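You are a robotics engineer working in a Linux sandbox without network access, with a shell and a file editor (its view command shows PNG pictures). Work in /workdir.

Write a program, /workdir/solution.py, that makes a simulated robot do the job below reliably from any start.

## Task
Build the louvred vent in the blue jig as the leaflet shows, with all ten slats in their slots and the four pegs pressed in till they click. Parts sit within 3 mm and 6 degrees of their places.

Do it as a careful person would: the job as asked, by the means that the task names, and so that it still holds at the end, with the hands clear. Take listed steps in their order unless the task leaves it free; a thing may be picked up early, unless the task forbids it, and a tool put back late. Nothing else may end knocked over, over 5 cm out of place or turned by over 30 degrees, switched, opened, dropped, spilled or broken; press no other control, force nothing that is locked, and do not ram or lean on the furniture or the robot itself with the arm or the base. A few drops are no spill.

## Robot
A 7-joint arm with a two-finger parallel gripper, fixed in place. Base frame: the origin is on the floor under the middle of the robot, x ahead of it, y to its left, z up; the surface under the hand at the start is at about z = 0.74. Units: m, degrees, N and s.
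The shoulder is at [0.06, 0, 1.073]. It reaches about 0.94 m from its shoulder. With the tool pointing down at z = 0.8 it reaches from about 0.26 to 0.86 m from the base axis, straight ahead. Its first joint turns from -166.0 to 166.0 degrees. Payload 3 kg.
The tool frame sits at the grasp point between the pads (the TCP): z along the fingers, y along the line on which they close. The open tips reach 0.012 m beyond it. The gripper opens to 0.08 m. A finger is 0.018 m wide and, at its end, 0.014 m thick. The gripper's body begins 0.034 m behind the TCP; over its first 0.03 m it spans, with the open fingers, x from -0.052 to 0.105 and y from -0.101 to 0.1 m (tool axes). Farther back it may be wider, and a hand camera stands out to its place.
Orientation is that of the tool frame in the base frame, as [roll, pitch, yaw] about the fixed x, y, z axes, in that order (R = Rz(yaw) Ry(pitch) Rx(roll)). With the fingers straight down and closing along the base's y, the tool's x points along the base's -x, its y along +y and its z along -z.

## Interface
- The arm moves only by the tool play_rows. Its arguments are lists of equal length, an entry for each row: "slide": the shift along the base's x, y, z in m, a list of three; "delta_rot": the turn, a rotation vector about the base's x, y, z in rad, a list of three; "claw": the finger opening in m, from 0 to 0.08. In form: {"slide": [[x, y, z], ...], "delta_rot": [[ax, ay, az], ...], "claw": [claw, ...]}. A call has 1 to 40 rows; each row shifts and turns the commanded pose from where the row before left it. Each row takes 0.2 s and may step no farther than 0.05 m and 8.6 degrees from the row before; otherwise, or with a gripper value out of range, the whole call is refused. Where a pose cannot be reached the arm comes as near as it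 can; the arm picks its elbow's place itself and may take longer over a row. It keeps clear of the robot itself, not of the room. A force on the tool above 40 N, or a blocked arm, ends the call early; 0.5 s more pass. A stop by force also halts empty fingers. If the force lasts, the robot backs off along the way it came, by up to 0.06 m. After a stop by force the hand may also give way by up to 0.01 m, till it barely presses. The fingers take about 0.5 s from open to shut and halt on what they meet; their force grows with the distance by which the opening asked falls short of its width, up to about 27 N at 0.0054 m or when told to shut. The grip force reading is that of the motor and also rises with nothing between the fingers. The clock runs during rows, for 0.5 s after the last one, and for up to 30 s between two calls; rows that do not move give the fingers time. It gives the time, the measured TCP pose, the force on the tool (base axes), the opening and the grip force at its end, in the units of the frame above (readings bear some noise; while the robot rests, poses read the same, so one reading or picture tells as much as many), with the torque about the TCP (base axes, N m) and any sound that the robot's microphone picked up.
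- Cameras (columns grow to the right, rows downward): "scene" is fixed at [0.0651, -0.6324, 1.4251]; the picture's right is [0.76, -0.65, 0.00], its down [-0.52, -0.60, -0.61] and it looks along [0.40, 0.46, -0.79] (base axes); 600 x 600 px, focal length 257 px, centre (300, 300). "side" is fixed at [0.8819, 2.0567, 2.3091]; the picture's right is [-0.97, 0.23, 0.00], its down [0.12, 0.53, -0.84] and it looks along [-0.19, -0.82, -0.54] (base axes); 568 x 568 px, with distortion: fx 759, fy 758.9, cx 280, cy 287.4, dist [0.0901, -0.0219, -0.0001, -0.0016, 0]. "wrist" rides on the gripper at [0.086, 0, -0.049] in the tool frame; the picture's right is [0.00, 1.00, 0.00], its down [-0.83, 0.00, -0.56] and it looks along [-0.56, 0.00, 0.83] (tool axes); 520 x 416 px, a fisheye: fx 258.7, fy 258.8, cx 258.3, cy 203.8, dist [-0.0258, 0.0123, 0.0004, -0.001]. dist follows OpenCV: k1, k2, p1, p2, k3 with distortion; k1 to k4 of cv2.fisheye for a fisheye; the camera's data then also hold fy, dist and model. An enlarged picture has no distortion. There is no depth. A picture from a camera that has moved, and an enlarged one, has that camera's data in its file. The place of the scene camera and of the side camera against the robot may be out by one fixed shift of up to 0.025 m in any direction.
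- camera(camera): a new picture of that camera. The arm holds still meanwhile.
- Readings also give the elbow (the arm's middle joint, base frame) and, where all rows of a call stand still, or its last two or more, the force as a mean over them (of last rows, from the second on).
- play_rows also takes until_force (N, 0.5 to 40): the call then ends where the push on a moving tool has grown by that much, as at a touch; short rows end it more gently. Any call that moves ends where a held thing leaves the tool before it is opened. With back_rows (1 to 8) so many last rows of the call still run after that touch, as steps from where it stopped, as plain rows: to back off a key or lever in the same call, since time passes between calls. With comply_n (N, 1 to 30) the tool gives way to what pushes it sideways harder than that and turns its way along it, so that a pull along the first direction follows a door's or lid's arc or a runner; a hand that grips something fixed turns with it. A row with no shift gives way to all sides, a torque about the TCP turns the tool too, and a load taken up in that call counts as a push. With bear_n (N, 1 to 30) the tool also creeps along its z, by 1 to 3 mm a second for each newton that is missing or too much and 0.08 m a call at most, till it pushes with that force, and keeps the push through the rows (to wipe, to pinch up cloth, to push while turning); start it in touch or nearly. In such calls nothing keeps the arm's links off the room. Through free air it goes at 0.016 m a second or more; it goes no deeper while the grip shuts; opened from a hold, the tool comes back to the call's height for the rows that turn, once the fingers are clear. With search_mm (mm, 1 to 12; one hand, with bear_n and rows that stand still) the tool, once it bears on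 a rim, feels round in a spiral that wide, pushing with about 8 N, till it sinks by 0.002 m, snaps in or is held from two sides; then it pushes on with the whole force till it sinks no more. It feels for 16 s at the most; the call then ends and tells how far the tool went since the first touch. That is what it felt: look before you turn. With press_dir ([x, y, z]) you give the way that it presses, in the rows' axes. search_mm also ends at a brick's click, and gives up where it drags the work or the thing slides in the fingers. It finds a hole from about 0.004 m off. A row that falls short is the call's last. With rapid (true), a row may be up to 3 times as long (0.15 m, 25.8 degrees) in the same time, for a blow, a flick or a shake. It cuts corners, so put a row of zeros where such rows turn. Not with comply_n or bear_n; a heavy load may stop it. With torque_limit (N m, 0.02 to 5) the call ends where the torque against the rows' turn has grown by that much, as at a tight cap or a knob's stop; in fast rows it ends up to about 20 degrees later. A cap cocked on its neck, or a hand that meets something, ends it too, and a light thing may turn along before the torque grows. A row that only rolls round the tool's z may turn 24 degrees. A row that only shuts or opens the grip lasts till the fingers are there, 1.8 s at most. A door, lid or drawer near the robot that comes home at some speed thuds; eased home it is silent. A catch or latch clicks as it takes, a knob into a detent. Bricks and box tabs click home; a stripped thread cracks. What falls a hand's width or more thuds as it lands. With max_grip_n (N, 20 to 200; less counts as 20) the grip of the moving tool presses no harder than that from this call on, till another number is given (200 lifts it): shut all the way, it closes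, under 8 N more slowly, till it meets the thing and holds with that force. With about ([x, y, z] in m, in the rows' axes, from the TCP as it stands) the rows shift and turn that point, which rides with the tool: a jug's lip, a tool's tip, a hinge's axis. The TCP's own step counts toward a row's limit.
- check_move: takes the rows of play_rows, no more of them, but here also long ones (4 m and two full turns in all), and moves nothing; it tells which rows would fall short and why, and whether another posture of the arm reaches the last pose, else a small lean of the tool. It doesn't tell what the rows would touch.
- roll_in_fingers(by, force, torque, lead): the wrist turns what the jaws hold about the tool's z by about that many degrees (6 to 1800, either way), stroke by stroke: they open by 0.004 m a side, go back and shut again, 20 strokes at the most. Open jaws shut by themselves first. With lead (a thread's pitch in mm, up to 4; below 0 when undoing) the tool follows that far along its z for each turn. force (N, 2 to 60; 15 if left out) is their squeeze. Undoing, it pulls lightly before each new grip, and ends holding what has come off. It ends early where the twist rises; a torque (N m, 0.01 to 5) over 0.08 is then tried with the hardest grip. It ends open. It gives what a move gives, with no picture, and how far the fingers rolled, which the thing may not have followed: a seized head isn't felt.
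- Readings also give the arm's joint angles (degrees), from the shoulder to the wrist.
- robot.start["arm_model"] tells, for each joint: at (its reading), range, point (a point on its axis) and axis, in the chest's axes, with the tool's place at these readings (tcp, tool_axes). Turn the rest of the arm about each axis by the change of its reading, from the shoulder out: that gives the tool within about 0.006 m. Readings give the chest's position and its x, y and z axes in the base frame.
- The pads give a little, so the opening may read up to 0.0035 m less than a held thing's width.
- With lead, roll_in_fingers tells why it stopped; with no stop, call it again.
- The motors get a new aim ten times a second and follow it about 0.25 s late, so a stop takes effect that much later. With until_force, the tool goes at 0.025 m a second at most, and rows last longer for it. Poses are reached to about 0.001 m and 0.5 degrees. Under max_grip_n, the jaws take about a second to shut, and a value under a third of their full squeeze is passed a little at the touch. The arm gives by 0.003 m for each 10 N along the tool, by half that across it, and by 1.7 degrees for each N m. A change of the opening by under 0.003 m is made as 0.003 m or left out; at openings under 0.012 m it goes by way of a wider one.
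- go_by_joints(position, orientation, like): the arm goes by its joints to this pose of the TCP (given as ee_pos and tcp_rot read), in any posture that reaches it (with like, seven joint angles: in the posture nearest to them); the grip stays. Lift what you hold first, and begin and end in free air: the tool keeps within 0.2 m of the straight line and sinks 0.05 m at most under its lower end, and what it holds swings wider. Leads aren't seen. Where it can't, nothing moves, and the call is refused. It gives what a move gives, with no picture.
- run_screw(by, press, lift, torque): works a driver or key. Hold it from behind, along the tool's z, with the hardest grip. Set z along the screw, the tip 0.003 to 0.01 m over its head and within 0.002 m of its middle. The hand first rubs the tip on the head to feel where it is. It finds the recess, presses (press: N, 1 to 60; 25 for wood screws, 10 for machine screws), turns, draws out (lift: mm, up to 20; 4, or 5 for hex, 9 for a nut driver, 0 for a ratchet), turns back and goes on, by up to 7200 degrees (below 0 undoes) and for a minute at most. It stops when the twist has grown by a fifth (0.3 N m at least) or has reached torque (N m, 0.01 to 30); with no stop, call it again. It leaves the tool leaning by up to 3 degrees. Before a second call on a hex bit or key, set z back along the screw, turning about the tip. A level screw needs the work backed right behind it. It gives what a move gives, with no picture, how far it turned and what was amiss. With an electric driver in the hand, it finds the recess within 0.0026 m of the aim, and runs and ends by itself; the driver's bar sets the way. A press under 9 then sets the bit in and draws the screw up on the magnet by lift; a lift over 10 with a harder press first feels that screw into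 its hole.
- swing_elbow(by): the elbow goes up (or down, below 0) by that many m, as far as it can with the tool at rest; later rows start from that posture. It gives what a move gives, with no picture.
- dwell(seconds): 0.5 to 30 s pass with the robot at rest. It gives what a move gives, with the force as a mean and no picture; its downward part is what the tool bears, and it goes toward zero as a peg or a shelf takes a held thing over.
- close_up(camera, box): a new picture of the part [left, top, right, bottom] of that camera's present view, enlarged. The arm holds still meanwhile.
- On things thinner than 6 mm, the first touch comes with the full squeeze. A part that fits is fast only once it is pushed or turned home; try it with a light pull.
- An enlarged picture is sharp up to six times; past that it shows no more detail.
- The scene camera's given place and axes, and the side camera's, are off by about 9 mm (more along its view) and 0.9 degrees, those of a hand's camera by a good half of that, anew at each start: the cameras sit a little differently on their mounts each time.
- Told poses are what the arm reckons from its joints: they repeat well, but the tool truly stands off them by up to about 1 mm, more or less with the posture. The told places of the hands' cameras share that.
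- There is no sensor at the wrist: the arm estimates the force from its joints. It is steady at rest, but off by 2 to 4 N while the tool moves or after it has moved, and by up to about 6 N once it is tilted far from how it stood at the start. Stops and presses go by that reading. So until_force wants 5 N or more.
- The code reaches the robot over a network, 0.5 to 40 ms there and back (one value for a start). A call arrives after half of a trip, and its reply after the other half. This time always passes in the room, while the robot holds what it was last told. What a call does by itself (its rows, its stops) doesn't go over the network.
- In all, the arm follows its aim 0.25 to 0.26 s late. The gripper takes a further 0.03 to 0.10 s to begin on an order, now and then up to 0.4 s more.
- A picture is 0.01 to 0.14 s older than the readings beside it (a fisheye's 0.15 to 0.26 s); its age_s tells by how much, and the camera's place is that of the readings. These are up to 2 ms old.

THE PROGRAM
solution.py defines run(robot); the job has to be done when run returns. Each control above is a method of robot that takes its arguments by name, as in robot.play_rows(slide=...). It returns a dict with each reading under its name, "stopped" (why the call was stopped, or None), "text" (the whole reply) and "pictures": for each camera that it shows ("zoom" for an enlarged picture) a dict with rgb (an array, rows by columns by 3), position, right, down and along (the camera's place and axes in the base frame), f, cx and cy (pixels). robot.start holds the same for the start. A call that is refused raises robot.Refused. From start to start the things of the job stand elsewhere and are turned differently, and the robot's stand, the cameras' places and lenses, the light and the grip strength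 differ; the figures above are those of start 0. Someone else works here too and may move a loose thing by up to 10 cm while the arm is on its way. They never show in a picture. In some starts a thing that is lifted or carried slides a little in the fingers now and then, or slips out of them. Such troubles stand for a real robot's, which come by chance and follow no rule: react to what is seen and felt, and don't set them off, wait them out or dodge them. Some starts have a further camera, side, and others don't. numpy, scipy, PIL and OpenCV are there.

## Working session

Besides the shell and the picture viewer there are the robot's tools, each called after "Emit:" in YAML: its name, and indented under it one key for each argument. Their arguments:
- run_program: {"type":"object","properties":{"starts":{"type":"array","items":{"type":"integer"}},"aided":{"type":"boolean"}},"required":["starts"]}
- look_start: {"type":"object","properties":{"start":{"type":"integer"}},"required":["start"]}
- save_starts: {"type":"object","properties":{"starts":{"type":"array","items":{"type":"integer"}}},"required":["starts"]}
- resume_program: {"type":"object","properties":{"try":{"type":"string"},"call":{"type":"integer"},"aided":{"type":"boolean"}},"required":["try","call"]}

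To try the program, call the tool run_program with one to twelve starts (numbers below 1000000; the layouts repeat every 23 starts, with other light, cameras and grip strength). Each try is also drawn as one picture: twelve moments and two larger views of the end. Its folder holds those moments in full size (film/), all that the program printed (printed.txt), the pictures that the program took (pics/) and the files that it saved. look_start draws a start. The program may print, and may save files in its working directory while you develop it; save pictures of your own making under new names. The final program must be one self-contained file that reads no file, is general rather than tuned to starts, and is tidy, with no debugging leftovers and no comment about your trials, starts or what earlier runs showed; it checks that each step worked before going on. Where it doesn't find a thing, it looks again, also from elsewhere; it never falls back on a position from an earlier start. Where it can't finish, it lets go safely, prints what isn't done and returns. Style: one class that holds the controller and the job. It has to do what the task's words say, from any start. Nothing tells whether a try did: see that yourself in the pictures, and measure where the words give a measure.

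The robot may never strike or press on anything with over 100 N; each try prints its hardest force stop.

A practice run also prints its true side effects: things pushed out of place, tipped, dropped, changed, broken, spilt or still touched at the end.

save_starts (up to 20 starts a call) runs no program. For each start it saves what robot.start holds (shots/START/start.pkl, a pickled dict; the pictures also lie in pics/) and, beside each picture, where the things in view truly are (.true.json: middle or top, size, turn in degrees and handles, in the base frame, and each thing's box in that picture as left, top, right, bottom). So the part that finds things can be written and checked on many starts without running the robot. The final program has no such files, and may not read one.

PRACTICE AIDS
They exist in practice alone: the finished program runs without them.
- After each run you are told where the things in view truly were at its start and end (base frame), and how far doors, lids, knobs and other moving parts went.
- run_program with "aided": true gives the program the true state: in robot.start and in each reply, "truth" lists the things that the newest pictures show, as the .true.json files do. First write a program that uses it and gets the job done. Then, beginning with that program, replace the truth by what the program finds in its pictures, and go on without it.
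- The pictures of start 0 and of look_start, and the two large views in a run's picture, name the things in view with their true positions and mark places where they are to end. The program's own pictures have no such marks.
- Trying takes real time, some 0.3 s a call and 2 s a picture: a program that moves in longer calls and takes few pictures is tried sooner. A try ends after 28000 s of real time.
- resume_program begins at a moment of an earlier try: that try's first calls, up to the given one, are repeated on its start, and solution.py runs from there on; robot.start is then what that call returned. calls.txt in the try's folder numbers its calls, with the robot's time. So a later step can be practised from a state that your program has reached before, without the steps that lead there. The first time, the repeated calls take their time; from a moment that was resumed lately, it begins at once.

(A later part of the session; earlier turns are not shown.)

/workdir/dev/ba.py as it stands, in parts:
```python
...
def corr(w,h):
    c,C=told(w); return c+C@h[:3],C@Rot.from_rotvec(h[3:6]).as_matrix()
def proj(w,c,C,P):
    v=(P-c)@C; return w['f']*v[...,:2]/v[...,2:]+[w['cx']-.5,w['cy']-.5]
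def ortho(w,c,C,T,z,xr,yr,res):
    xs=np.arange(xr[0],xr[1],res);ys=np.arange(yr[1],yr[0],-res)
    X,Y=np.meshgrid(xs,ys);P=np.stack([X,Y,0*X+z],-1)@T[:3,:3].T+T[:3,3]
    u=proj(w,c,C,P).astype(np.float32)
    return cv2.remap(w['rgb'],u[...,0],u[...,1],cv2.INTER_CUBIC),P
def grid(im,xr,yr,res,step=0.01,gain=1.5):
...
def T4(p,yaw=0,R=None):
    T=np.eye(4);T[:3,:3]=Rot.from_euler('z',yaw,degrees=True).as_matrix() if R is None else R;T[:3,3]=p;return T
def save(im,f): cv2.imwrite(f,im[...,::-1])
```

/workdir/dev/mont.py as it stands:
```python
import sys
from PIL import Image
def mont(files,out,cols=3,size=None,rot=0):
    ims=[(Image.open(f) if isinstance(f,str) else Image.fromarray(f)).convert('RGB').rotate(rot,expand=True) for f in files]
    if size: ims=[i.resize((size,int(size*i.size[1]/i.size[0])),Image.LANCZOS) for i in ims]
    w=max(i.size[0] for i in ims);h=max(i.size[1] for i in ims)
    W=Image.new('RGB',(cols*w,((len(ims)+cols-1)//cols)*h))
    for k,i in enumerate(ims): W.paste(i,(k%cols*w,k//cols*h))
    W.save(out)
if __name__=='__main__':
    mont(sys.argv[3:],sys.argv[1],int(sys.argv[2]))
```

Emit:
run_program:
  starts: [0]
  aided: true

```text
start 0: the program ran to its end; ended at 97 s after 76 calls; force stops 0; side effects: none; picture: runs/005_start0/film.png
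truly, at the start (base frame, m): near louvre stile middle [0.467, 0.048, 0.76], turned 177.0 degrees; dovetailed rail middle [0.508, 0.239, 0.76], turned 1.0 degrees; cover strip middle [0.297, -0.226, 0.746], turned -92.0 degrees; louvre slat middle [0.293, 0.237, 0.77], turned 148.0 degrees; louvre slat middle [0.323, 0.223, 0.77], turned 148.0 degrees; louvre slat middle [0.353, 0.209, 0.77], turned 148.0 degrees; louvre slat middle [0.383, 0.195, 0.77], turned 148.0 degrees; louvre slat middle [0.413, 0.181, 0.77], turned 148.0 degrees; far louvre stile middle [0.55, -0.461, 0.76], turned -2.0 degrees; dovetailed rail middle [0.486, -0.599, 0.76], turned -5.0 degrees; cover strip middle [0.614, -0.212, 0.746], turned 87.0 degrees; louvre slat middle [0.287, -0.632, 0.77], turned 0.0 degrees; louvre slat middle [0.32, -0.631, 0.77], turned 0.0 degrees; louvre slat middle [0.352, -0.629, 0.77], turned 0.0 degrees; louvre slat middle [0.385, -0.628, 0.77], turned 0.0 degrees; louvre slat middle [0.418, -0.626, 0.77], turned 0.0 degrees
truly, at the end (base frame, m): near louvre stile middle [0.467, 0.048, 0.76], turned 177.0 degrees; dovetailed rail middle [0.508, 0.239, 0.76], turned 1.0 degrees; cover strip middle [0.297, -0.226, 0.746], turned -92.0 degrees; louvre slat middle [0.293, 0.237, 0.77], turned 148.0 degrees; louvre slat middle [0.323, 0.223, 0.77], turned 148.0 degrees; louvre slat middle [0.353, 0.209, 0.77], turned 148.0 degrees; louvre slat middle [0.383, 0.195, 0.77], turned 148.0 degrees; louvre slat middle [0.413, 0.181, 0.77], turned 148.0 degrees; far louvre stile middle [0.55, -0.461, 0.76], turned -2.0 degrees; dovetailed rail middle [0.486, -0.599, 0.76], turned -5.0 degrees; cover strip middle [0.614, -0.212, 0.746], turned 87.0 degrees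; louvre slat middle [0.287, -0.632, 0.77], turned 0.0 degrees; louvre slat middle [0.32, -0.631, 0.77], turned 0.0 degrees; louvre slat middle [0.352, -0.629, 0.77], turned 0.0 degrees; louvre slat middle [0.385, -0.628, 0.77], turned 0.0 degrees; louvre slat middle [0.418, -0.626, 0.77], turned 0.0 degrees
['cover strip', 'dovetailed rail', 'far louvre stile', 'louvre slat', 'near louvre stile']
['cover strip', 'dovetailed rail', 'far louvre stile', 'louvre slat', 'near louvre stile']
{'stopped': None, 'text': 'would fall short: row 2 (row 2: the arm is stretched; short by 0.2 m and 0.0 degrees; no clear posture reaches the last pose from here)', 'would fall short': 'row 2 (row 2: the arm is stretched; short by 0.2 m and 0.0 degrees; no clear posture reaches the last pose from here)', 'pictures': {}}
{'stopped': None, 'text': 'every row is in reach', 'every row is in reach': '', 'pictures': {}}
every row is in reach
SHORT t 85.2 p [0.5305, -0.5819, 0.8681] err [-4.5  8.2  4.7] [-0.78 -0.59  3.7 ] F [-0.9, -0.1, -1.8] T [0.15, -0.06, -0.08] w 0.0799 0.2 q [117.0, -76.2, -147.0, 27.6, -20.1, 95.3, 37.6] None
['out of reach, approached as far as the arm can: row 12 (row 12: the arm is stretched; short by 0.012 m and 4.0 degrees)']
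```

```bash
cd /workdir && python3 - <<'EOF'
import sys,glob,pickle; sys.path.insert(0,'/workdir/dev')
from mont import mont
g=lambda n:[l['pic']['rgb'] for l in pickle.load(open(f'/workdir/runs/005_start0/{n}.pkl','rb'))]
mont(g('rail')+g('peg')[1:]+g('rack')[1:]+g('peg2')[:3],'/tmp/a.png',5,380)
EOF
```

```text
(no output)
```

View /tmp/a.png

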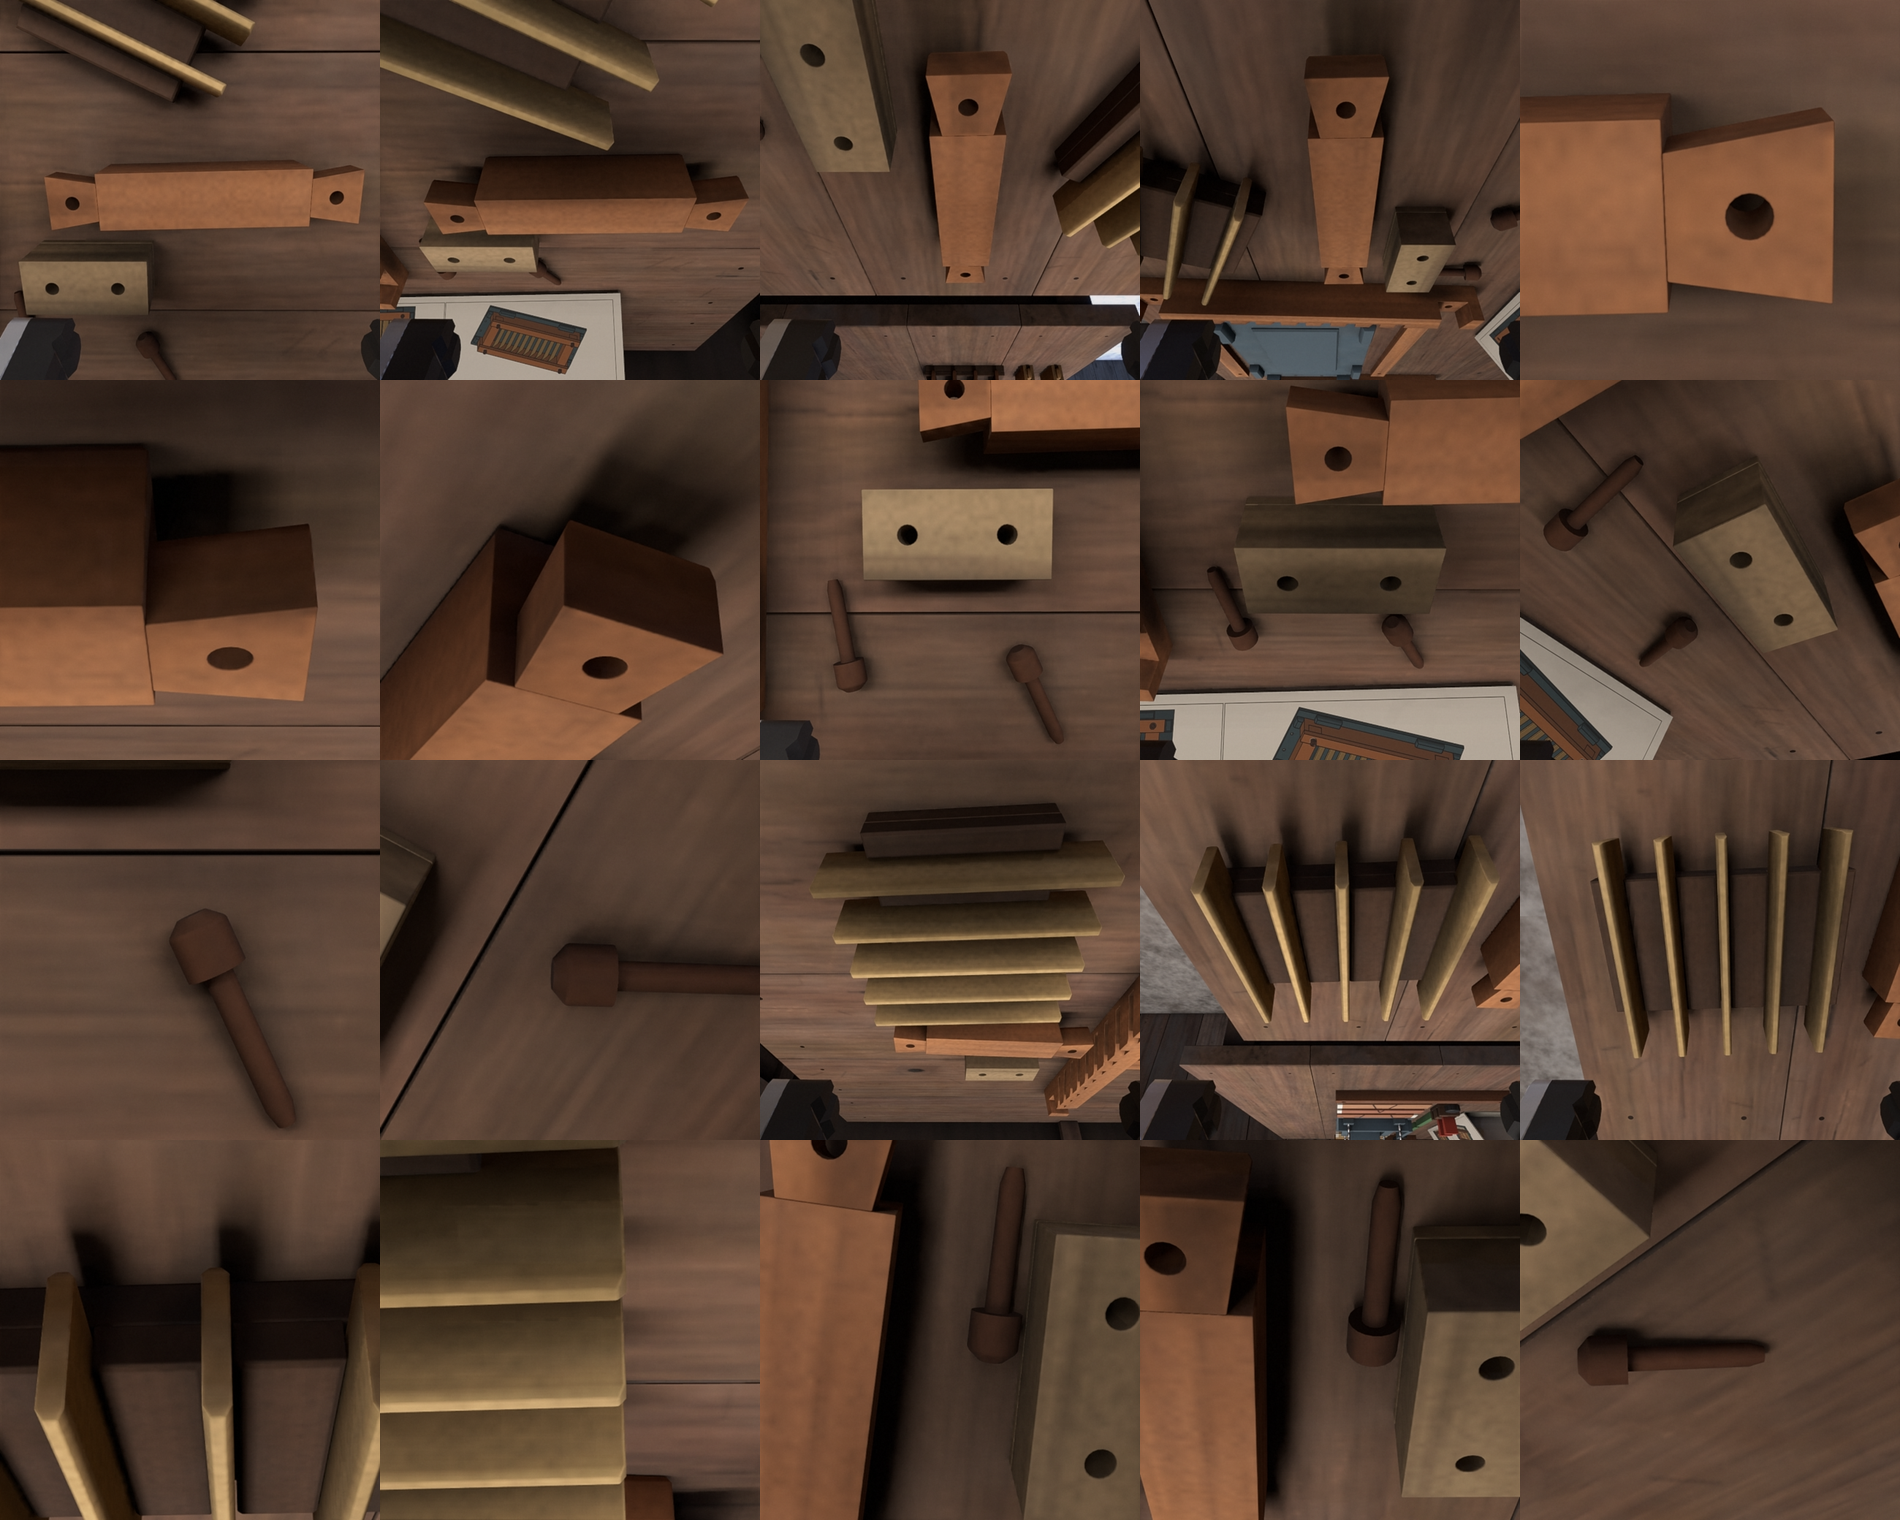

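```bash
cd /workdir && python3 - <<'EOF'
import sys; sys.path.insert(0,'dev')
from ba import *
from mont import mont
h=np.load('/tmp/h0.npy')
ld=lambda r,n:[l['pic'] for l in pickle.load(open(f'runs/{r}_start0/{n}.pkl','rb'))]
W=ld('004','jig')
T=T4([0.444,-0.2115,0.7445],-90)
res=0.00014
def o(w,T,z,xr,yr,g=1.8): return grid(ortho(w,*corr(w,h),T,z,xr,yr,res)[0],xr,yr,res,0.005,g)
a=[o(W[12],T,0,(0.1,0.225),(0.04,0.125))]
Ts=T@T4([0,0.096,0],R=np.array([[1,0,0],[0,0,-1],[0,1,0.]]))
a.append(o(W[14],Ts,0,(0.1,0.225),(-0.055,0.03)))
P=ld('005','peg')
a.append(o(P[1],T4([0.58,0.17,0.7385],-90),0.034,(-0.06,0.065),(-0.04,0.045)))
a.append(o(P[4],T4([0.65,0.215,0.7385],25),0.006,(-0.06,0.065),(-0.04,0.045),2.5))
mont(a,'/tmp/a.png',2)
EOF
```

```text
(no output)
```

View /tmp/a.png

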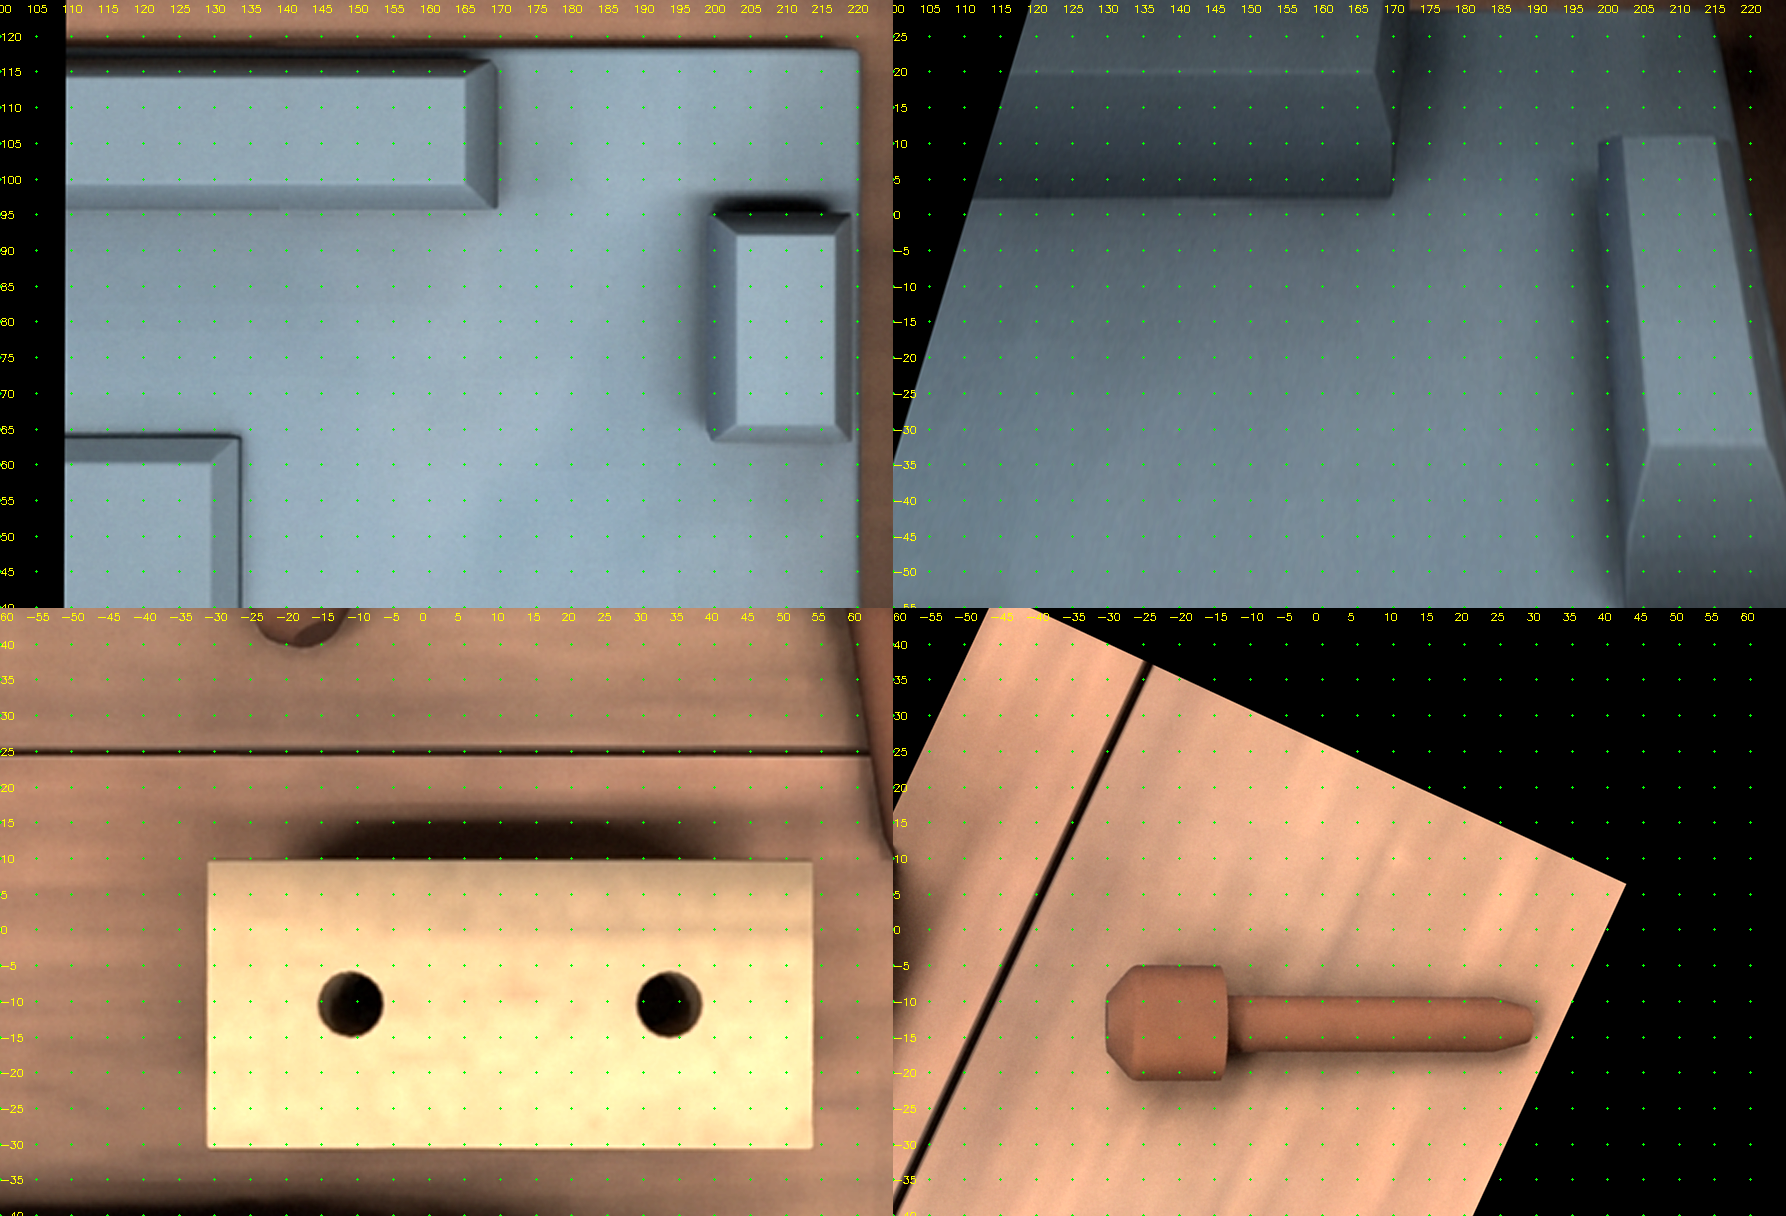

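```bash
cd /workdir && cat > dev/meas.py <<'EOF'
import sys; sys.path.insert(0,'/workdir/dev')
from ba import *
from mont import mont
from scipy.spatial import ConvexHull
def loop(P): P=np.array(P,float); return [(P[i],P[(i+1)%len(P)]) for i in range(len(P))]
def rect(x0,x1,y0,y1,z): return np.array([[x0,y0,z],[x1,y0,z],[x1,y1,z],[x0,y1,z]],float)
def circ(x,y,z,r,n=16): a=np.arange(n)*2*np.pi/n; r=r/np.cos(np.pi/n); return np.c_[x+r*np.cos(a),y+r*np.sin(a),np.full(n,z)]
def hidden(P,c,planes):
    out=np.zeros(len(P),bool)
    for E in planes:
        a=P@E[:,:3].T+E[:,3]+0.05; b=E[:,:3]@c+E[:,3]+0.05
        d=a-b; t=a/np.where(abs(d)<1e-12,1e-12,d)
        t0=np.where(d>0,t,0).max(1).clip(0); t1=np.where(d<=0,t,1).min(1)
        out|=t0<np.minimum(t1,1)
    return out
def search(w,u,n,K):
    if 'f32' not in w: w['f32']=cv2.GaussianBlur(w['rgb'].astype(np.float32),(0,0),0.7)
    s=np.arange(-K-1,K+1.01,0.5); t=np.c_[-n[:,1],n[:,0]]
    pr=0
    for o in (-1.5,0,1.5):
        g=(u[:,None]+n[:,None]*s[:,None]+t[:,None]*o).astype(np.float32)
        pr=pr+cv2.remap(w['f32'],g[...,0],g[...,1],cv2.INTER_LINEAR,borderMode=cv2.BORDER_REPLICATE)/3
    G=np.linalg.norm(pr[:,2:]-pr[:,:-2],axis=2); s=s[1:-1]
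    pk=(G[:,1:-1]>=G[:,2:])&(G[:,1:-1]>G[:,:-2])
    k=(G[:,1:-1]*pk*np.exp(-0.7*(s[1:-1]/K)**2)).argmax(1)+1; i=np.arange(len(u))
    a,b,c=G[i,k-1],G[i,k],G[i,k+1]
    return s[k]+0.25*(a-c)/np.minimum(a-2*b+c,-1e-6),b*pk[i,k-1]
def measure(W,build,par,T,h,free_h=False,per_view=0.3,Ks=(8,5,3,2,2),fixed=(),step=2,out=None,pose_free=(0,1,2,5)):
    names=[k for k in par if k not in fixed]
    L0,_=build(**par); ns=[max(1,int(np.linalg.norm(a-b)/step)) for a,b in L0]
    idx=np.repeat(np.arange(len(ns)),ns); fr=np.concatenate([(np.arange(n)+.5)/n for n in ns])[:,None]
    x=np.r_[[par[k] for k in names],np.zeros(12+6*len(W))]; m=len(names)
    def state(x):
        L,S=build(**{**par,**dict(zip(names,x))}); L=np.array(L)
        P=L[idx,0]*(1-fr)+L[idx,1]*fr; D=(L[:,1]-L[:,0])[idx]
        Tn=T@T4(x[m:m+3]/1000,R=Rot.from_rotvec(x[m+3:m+6]/1000).as_matrix())
        hh=h+x[m+6:m+12]/1000; cams=[]
        for i,w in enumerate(W):
            c,C=corr(w,hh); e=x[m+12+6*i:m+18+6*i]/1000; c=c+e[:3]; C=Rot.from_rotvec(e[3:]).as_matrix()@C
            cams.append((Tn[:3,:3].T@(c-Tn[:3,3])*1000,Tn[:3,:3].T@C))
        return P,D,S,cams,Tn,hh
    for K in Ks:
        P,D,S,cams,Tn,hh=state(x); pl=[np.unique(ConvexHull(s).equations.round(6),axis=0) for s in S]; obs=[]
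        for w,(c,C) in zip(W,cams):
            u=proj(w,c,C,P); ok=np.where((u.min(1)>6)&(u.max(1)<514)&~hidden(P,c,pl))[0]
            t=proj(w,c,C,P[ok]+D[ok]*1e-3)-u[ok]; t/=np.linalg.norm(t,axis=1)[:,None]; n=np.c_[t[:,1],-t[:,0]]
            if len(ok)==0: obs.append((ok,u[ok],n,np.zeros(0))); continue
            d,g=search(w,u[ok],n,K); k=g>2.5
            obs.append((ok[k],(u[ok]+n*d[:,None])[k],n[k],np.minimum(g[k]/12,1)))
        pw=np.r_[np.full(m,0.05),[0.01 if i in pose_free else 1e3 for i in range(6)],np.full(6,0.01 if free_h else 1e3),np.tile([2/per_view]*3+[1/per_view]*3,len(W))]; x0=np.r_[[par[k] for k in names],np.zeros(len(x)-m)]
        def f(x):
            P,_,_,cams,_,_=state(x)
            r=np.concatenate([((proj(w,c,C,P[i])-u)*n).sum(1)*g for w,(c,C),(i,u,n,g) in zip(W,cams,obs)])
            s=K/4
            return np.r_[np.sign(r)*s*np.sqrt(np.log1p((r/s)**2)),(x-x0)*pw]
        r=least_squares(f,x,max_nfev=8); x=r.x
    P,D,S,cams,Tn,hh=state(x)
    print({k:round(float(v),2) for k,v in zip(names,x)},'\n pos',Tn[:3,3]*1000,Rot.from_matrix(Tn[:3,:3]).as_euler('xyz',degrees=True),'h',hh[:3]*1000,np.degrees(hh[3:]),'res',np.median(abs(r.fun)),'view rms',x[m+12:].reshape(-1,6).std(0))
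    if out:
        ims=[]
        for w,(c,C) in zip(W,cams):
            im=cv2.resize(np.clip(w['rgb']*1.5,0,255).astype(np.uint8),None,fx=2,fy=2,interpolation=cv2.INTER_CUBIC)
            for u in proj(w,c,C,P[~hidden(P,c,pl)]):
                if abs(u).max()<1e4: cv2.circle(im,tuple(int(v) for v in np.round((u*2+.5)*16)),20,(0,255,0),-1,cv2.LINE_AA,4)
            ims.append(im)
        out.extend(ims)
    return Tn,hh,x[m+12:].reshape(-1,6)
ld=lambda r,n:[l['pic'] for l in pickle.load(open(f'/workdir/runs/{r}_start0/{n}.pkl','rb'))]
EOF
cat > /tmp/m1.py <<'EOF'
import sys; sys.path.insert(0,'/workdir/dev')
from meas import *
def jig(bx,by,th,sx0,sx1,sy0,sy1,ex0,ex1,ey0,ey1,H,ch,cz,px,py,ph,pc,scx,scy,scr):
    L=loop(rect(-bx,bx,-by,by,0)); S=[np.r_[rect(-bx,bx,-by,by,0),rect(-bx,bx,-by,by,-th)]]
    L+=loop(rect(-px+pc,px-pc,-py+pc,py-pc,ph))
    for a in (1,-1):
        for b in (1,-1):
            m=np.array([a,b,1])
            for x0,x1,y0,y1 in ((sx0,sx1,sy0,sy1),(ex0,ex1,ey0,ey1)):
                r0,r1,r2=rect(x0,x1,y0,y1,0)*m,rect(x0,x1,y0,y1,H-cz)*m,rect(x0+ch,x1-ch,y0+ch,y1-ch,H)*m
                L+=loop(r0)+loop(r2)+list(zip(r0,r1))+list(zip(r1,r2)); S.append(np.r_[r0,r1,r2])
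            L+=loop(circ(scx,scy,0.2,scr)*m)
    return L,S
W=ld('004','jig'); out=[0]
T,h,e=measure(W,jig,dict(bx=220,by=118,th=6,sx0=100,sx1=170,sy0=95.6,sy1=115.6,ex0=198.6,ex1=218.6,ey0=65,ey1=95,H=14,ch=3,cz=5,px=135,py=64.4,ph=4,pc=3.5,scx=209,scy=30,scr=4),T4([0.444,-0.2115,0.7455],-90),np.load('/tmp/h0.npy'),True,fixed=('th','pc'),step=3,out=out,pose_free=range(6))
np.save('/workdir/dev/h0.npy',h); print(e[:10])
mont([out[i] for i in (1,13,14,15)],'/tmp/a.png',2,800)
EOF
time python3 /tmp/m1.py
```

```text
{'bx': 219.65, 'by': 117.58, 'sx0': 100.16, 'sx1': 170.04, 'sy0': 95.6, 'sy1': 114.95, 'ex0': 198.94, 'ex1': 217.13, 'ey0': 65.04, 'ey1': 94.91, 'H': 14.0, 'ch': 2.82, 'cz': 4.86, 'px': 135.68, 'py': 65.05, 'ph': 4.96, 'scx': 208.28, 'scy': 29.88, 'scr': 3.89} 
 pos [ 444.19 -211.05  747.07] [  0.    -0.05 -90.07] h [-7.9  -2.02 13.29] [-0.02 -0.35 -0.03] res 0.16291738468030068 view rms [0.11 0.14 0.12 0.16 0.12 0.09]
[[ 0.16  0.06  0.08  0.29 -0.29  0.12]
 [ 0.28 -0.13  0.14 -0.23 -0.35 -0.24]
 [ 0.03 -0.2   0.24 -0.29 -0.12 -0.06]
 [ 0.03  0.13  0.08  0.21 -0.12  0.04]
 [ 0.1   0.18 -0.14  0.12 -0.07  0.07]
 [ 0.02 -0.12 -0.03 -0.07 -0.01  0.05]
 [ 0.09 -0.34  0.05 -0.31  0.03 -0.15]
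 [-0.07 -0.08  0.06 -0.09  0.04  0.01]
 [-0.14  0.25 -0.18  0.2   0.08  0.06]
 [-0.03  0.05 -0.01  0.07  0.02  0.02]]
real	0m18.130s
user	0m26.394s
sys	0m0.322s
```

View /tmp/a.png

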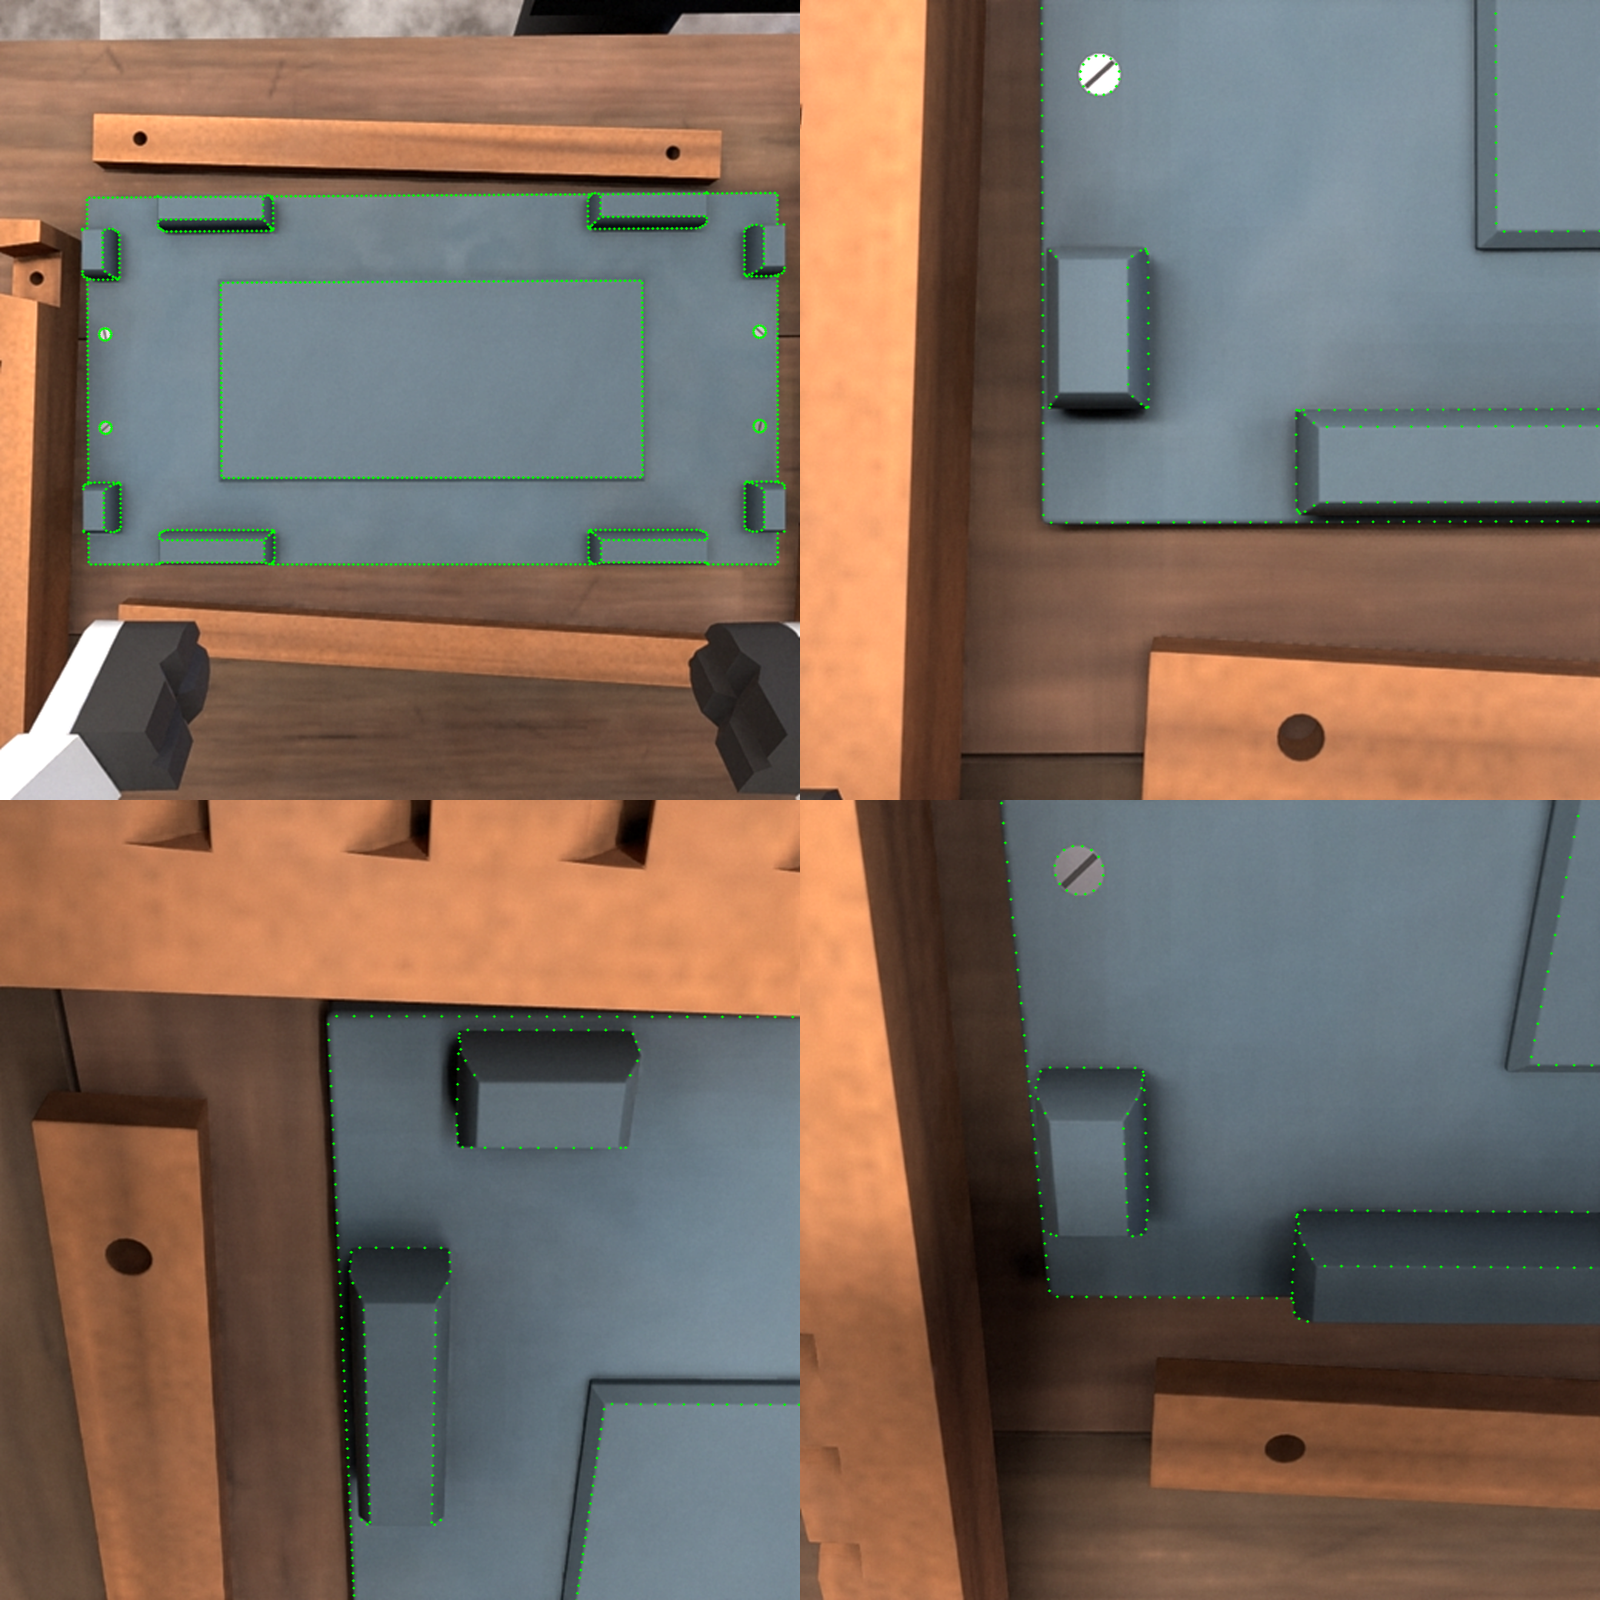

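```bash
cd /workdir && cat > /tmp/m2.py <<'EOF'
import sys; sys.path.insert(0,'/workdir/dev')
from meas import *
r0,r1,r2=rect(199,217,65,95,0),rect(199,217,65,95,9),rect(202,214,68,92,14)
P=np.array([(a+b)/2 for a,b in loop(r2)]); print(hidden(P,np.array([180,90,200.]),[np.unique(ConvexHull(np.r_[r0,r1,r2]).equations.round(6),axis=0)]))
h=np.load('/workdir/dev/h0.npy')
def prism(P,z0,z1):
    P=np.array(P,float); return np.c_[P,np.full(len(P),z0)],np.c_[P,np.full(len(P),z1)]
def stile(Lx,Wy,H,zs,xs,wi,wo,hx,hr,lip,lipz,up,lo,loz,mouth,tn,zb,yd,pitch):
    L=loop(rect(-Lx,Lx,-Wy,Wy,0)); S=[np.r_[rect(-Lx,Lx,-Wy,yd,0),rect(-Lx,Lx,-Wy,yd,zs)],np.r_[rect(-Lx,Lx,-Wy,Wy,0),rect(-Lx,Lx,-Wy,Wy,zb)]]
    S.append(np.vstack(prism([(-xs+wo,-Wy),(xs-wo,-Wy),(xs-wi-(wo-wi)/3,yd),(-xs+wi+(wo-wi)/3,yd)],0,H)))
    A=lambda *p:np.array(p,float)
    L.append((A(-xs+wo,-Wy,H),A(xs-wo,-Wy,H)))
    for a in (1,-1):
        m=np.array([a,1,1]); b,t=prism([(xs+wi,Wy),(Lx,Wy),(Lx,-Wy),(xs+wo,-Wy)],zs,H); b,t=b*m,t*m
        L+=loop(t)+[(b[0],t[0]),(b[3],t[3]),(t[1],t[1]*[1,1,0]),(t[2],t[2]*[1,1,0])]; S.append(np.r_[b,t])
        S.append(np.r_[rect(149,Lx,-Wy,Wy,0),rect(149,Lx,-Wy,Wy,zs)]*m)
        b,t=prism([(xs+wi,Wy),(xs-wi,Wy),(xs-wo,-Wy),(xs+wo,-Wy)],zs,H); b,t=b*m,t*m
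        L+=loop(b)+[(t[1],t[2]),(b[1],t[1]),(b[2],t[2])]+loop(circ(hx*a,0,zs,hr))
    prev=[(-xs+wi,zb),(-xs+wi,H)]
    for k in range(11):
        x=(k-4.5)*pitch
        U=[(x-up+(zb-20)*tn,zb),(x-up+(lipz-20)*tn,lipz),(x+lip,H)] if k<10 else [(xs-wi,zb),(xs-wi,H)]
        S.append(np.array([(p,y,q) for p,q in prev+U for y in (yd,Wy)]))
        L.append((A(prev[-1][0],Wy,H),A(U[-1][0],Wy,H)))
        if k==10: break
        prev=[(x+lo+(zb-20)*tn,zb),(x+lo+(loz-20)*tn,loz),(x+mouth,H)]
        pl=[A(p,Wy,q) for p,q in U[::-1]+prev]; L+=list(zip(pl,pl[1:]))
        L+=[(A(x+lip,Wy,H),A(x+lip,yd,H)),(A(x+lip,yd,H),A(x+mouth,yd,H))]
    return L,S
out=[0]
W=ld('004','stile')
measure(W,stile,dict(Lx=198,Wy=15,H=40,zs=20,xs=168,wi=12.5,wo=17.5,hx=168,hr=4.3,lip=11,lipz=37.5,up=4.6,lo=4.6,loz=37.5,mouth=23,tn=0.839,zb=6,yd=5,pitch=28),T4([0.4668,0.0472,0.7392],177),h,out=out,step=2.5)
def rail(Lx,Wy,H,sx,zt,zb,wi,wo,hx,hr):
    b,t=rect(-sx,sx,-Wy,Wy,0),rect(-sx,sx,-Wy,Wy,H); L=loop(b)+loop(t)+list(zip(b,t)); S=[np.r_[b,t]]
    for a in (1,-1):
        b,t=prism([(a*sx,wi),(a*Lx,wo),(a*Lx,-wo),(a*sx,-wi)],zb,zt); L+=loop(b)[:3]+loop(t)[:3]+list(zip(b,t))+loop(circ(hx*a,0,zt,hr)); S.append(np.r_[b,t])
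    return L,S
measure(ld('005','rail'),rail,dict(Lx=95,Wy=18,H=40,sx=64.7,zt=39.5,zb=21,wi=12,wo=17,hx=80,hr=4.5),T4([0.508,0.239,0.7392],91),h,out=out)
def rack(y0,y1,y2,y3,y4,x0,x1,x2,x3,x4,Lx,ht,H,z0,cy,cz,rx,ry,rz):
    b,t=rect(-rx,rx,-ry,ry,0),rect(-rx,rx,-ry,ry,rz); L=loop(b)+loop(t); S=[np.r_[b,t]]
    for x,y in zip((x0,x1,x2,x3,x4),(y0,y1,y2,y3,y4)):
        pr=[(-ht+cy,H),(ht-cy,H),(ht,H-cz),(ht,z0+cz),(ht-cy,z0),(-ht+cy,z0),(-ht,z0+cz),(-ht,H-cz)]
        a,b=[np.array([(x+s*Lx,y+p,q) for p,q in pr]) for s in (1,-1)]
        L+=loop(a)+loop(b)+list(zip(a,b)); S.append(np.r_[a,b])
    return L,S
measure(ld('005','rack'),rack,dict(y0=65.5,y1=32.7,y2=0,y3=-32.7,y4=-65.5,x0=-3,x1=-1.5,x2=0,x3=1.5,x4=3,Lx=74.5,ht=3,H=48,z0=12,cy=1.5,cz=2,rx=45,ry=80,rz=24),T4([0.3524,-0.629,0.7392],92.6),h,out=out,step=3,fixed=('x2','y2'))
def block(Lx,Wy,H,hx,hr):
    b,t=rect(-Lx,Lx,-Wy,Wy,0),rect(-Lx,Lx,-Wy,Wy,H); return loop(b)+loop(t)+list(zip(b,t))+loop(circ(hx,0,H,hr))+loop(circ(-hx,0,H,hr)),[np.r_[b,t]]
measure(ld('005','peg')[:4],block,dict(Lx=42.5,Wy=20,H=34,hx=22.5,hr=4.6),T4([0.5697,0.1585,0.7392],90),h,out=out)
def strip(Lx,Wy,H,hx,hr): return block(Lx,Wy,H,hx,hr)
measure(ld('004','jig'),strip,dict(Lx=198,Wy=15,H=12,hx=168,hr=4.6),T4([0.297,-0.226,0.7392],-91.6),h,step=3)
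mont([out[i] for i in (3,15,20,21)],'/tmp/a.png',2,800)
EOF
time python3 /tmp/m2.py
```

```text
[False False False False]
{'Lx': 198.04, 'Wy': 14.92, 'H': 39.68, 'zs': 19.63, 'xs': 168.09, 'wi': 12.45, 'wo': 17.44, 'hx': 168.15, 'hr': 4.32, 'lip': 10.6, 'lipz': 36.85, 'up': 5.06, 'lo': 3.47, 'loz': 25.77, 'mouth': 16.08, 'tn': 0.84, 'zb': 5.33, 'yd': 4.96, 'pitch': 28.01} 
 pos [466.37  47.07 738.53] [ -0.     0.   176.92] h [-7.9  -2.02 13.29] [-0.02 -0.35 -0.03] res 0.12561854356526853 view rms [0.16 0.09 0.11 0.07 0.13 0.09]
{'Lx': 95.08, 'Wy': 17.99, 'H': 37.96, 'sx': 64.78, 'zt': 38.02, 'zb': 19.47, 'wi': 11.96, 'wo': 16.92, 'hx': 80.14, 'hr': 4.28} 
 pos [507.31 237.6  739.84] [-0.    0.   91.27] h [-7.9  -2.02 13.29] [-0.02 -0.35 -0.03] res 0.15361075585397643 view rms [0.12 0.16 0.1  0.1  0.07 0.09]
{'y0': 65.34, 'y1': 32.63, 'y3': -32.64, 'y4': -65.17, 'x0': -0.75, 'x1': -0.21, 'x3': 0.07, 'x4': 0.08, 'Lx': 74.52, 'ht': 1.55, 'H': 39.67, 'z0': 0.59, 'cy': 1.55, 'cz': 1.62, 'rx': 48.89, 'ry': 81.7, 'rz': 13.2} 
 pos [ 351.8  -629.38  747.07] [ 0.   -0.   92.54] h [-7.9  -2.02 13.29] [-0.02 -0.35 -0.03] res 0.25337403495371164 view rms [0.51 0.12 0.59 0.27 0.44 0.19]
{'Lx': 41.92, 'Wy': 19.94, 'H': 35.82, 'hx': 22.06, 'hr': 4.5} 
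 pos [569.64 158.76 738.3 ] [-0.    0.   89.93] h [-7.9  -2.02 13.29] [-0.02 -0.35 -0.03] res 0.1226208328185274 view rms [0.07 0.04 0.07 0.05 0.05 0.03]
{'Lx': 198.07, 'Wy': 14.99, 'H': 16.48, 'hx': 168.17, 'hr': 4.42} 
 pos [ 296.41 -226.53  733.54] [  0.    -0.   -92.04] h [-7.9  -2.02 13.29] [-0.02 -0.35 -0.03] res 0.15408663031958225 view rms [0.08 0.06 0.03 0.08 0.09 0.07]
real	0m24.910s
user	0m34.900s
sys	0m0.574s
```

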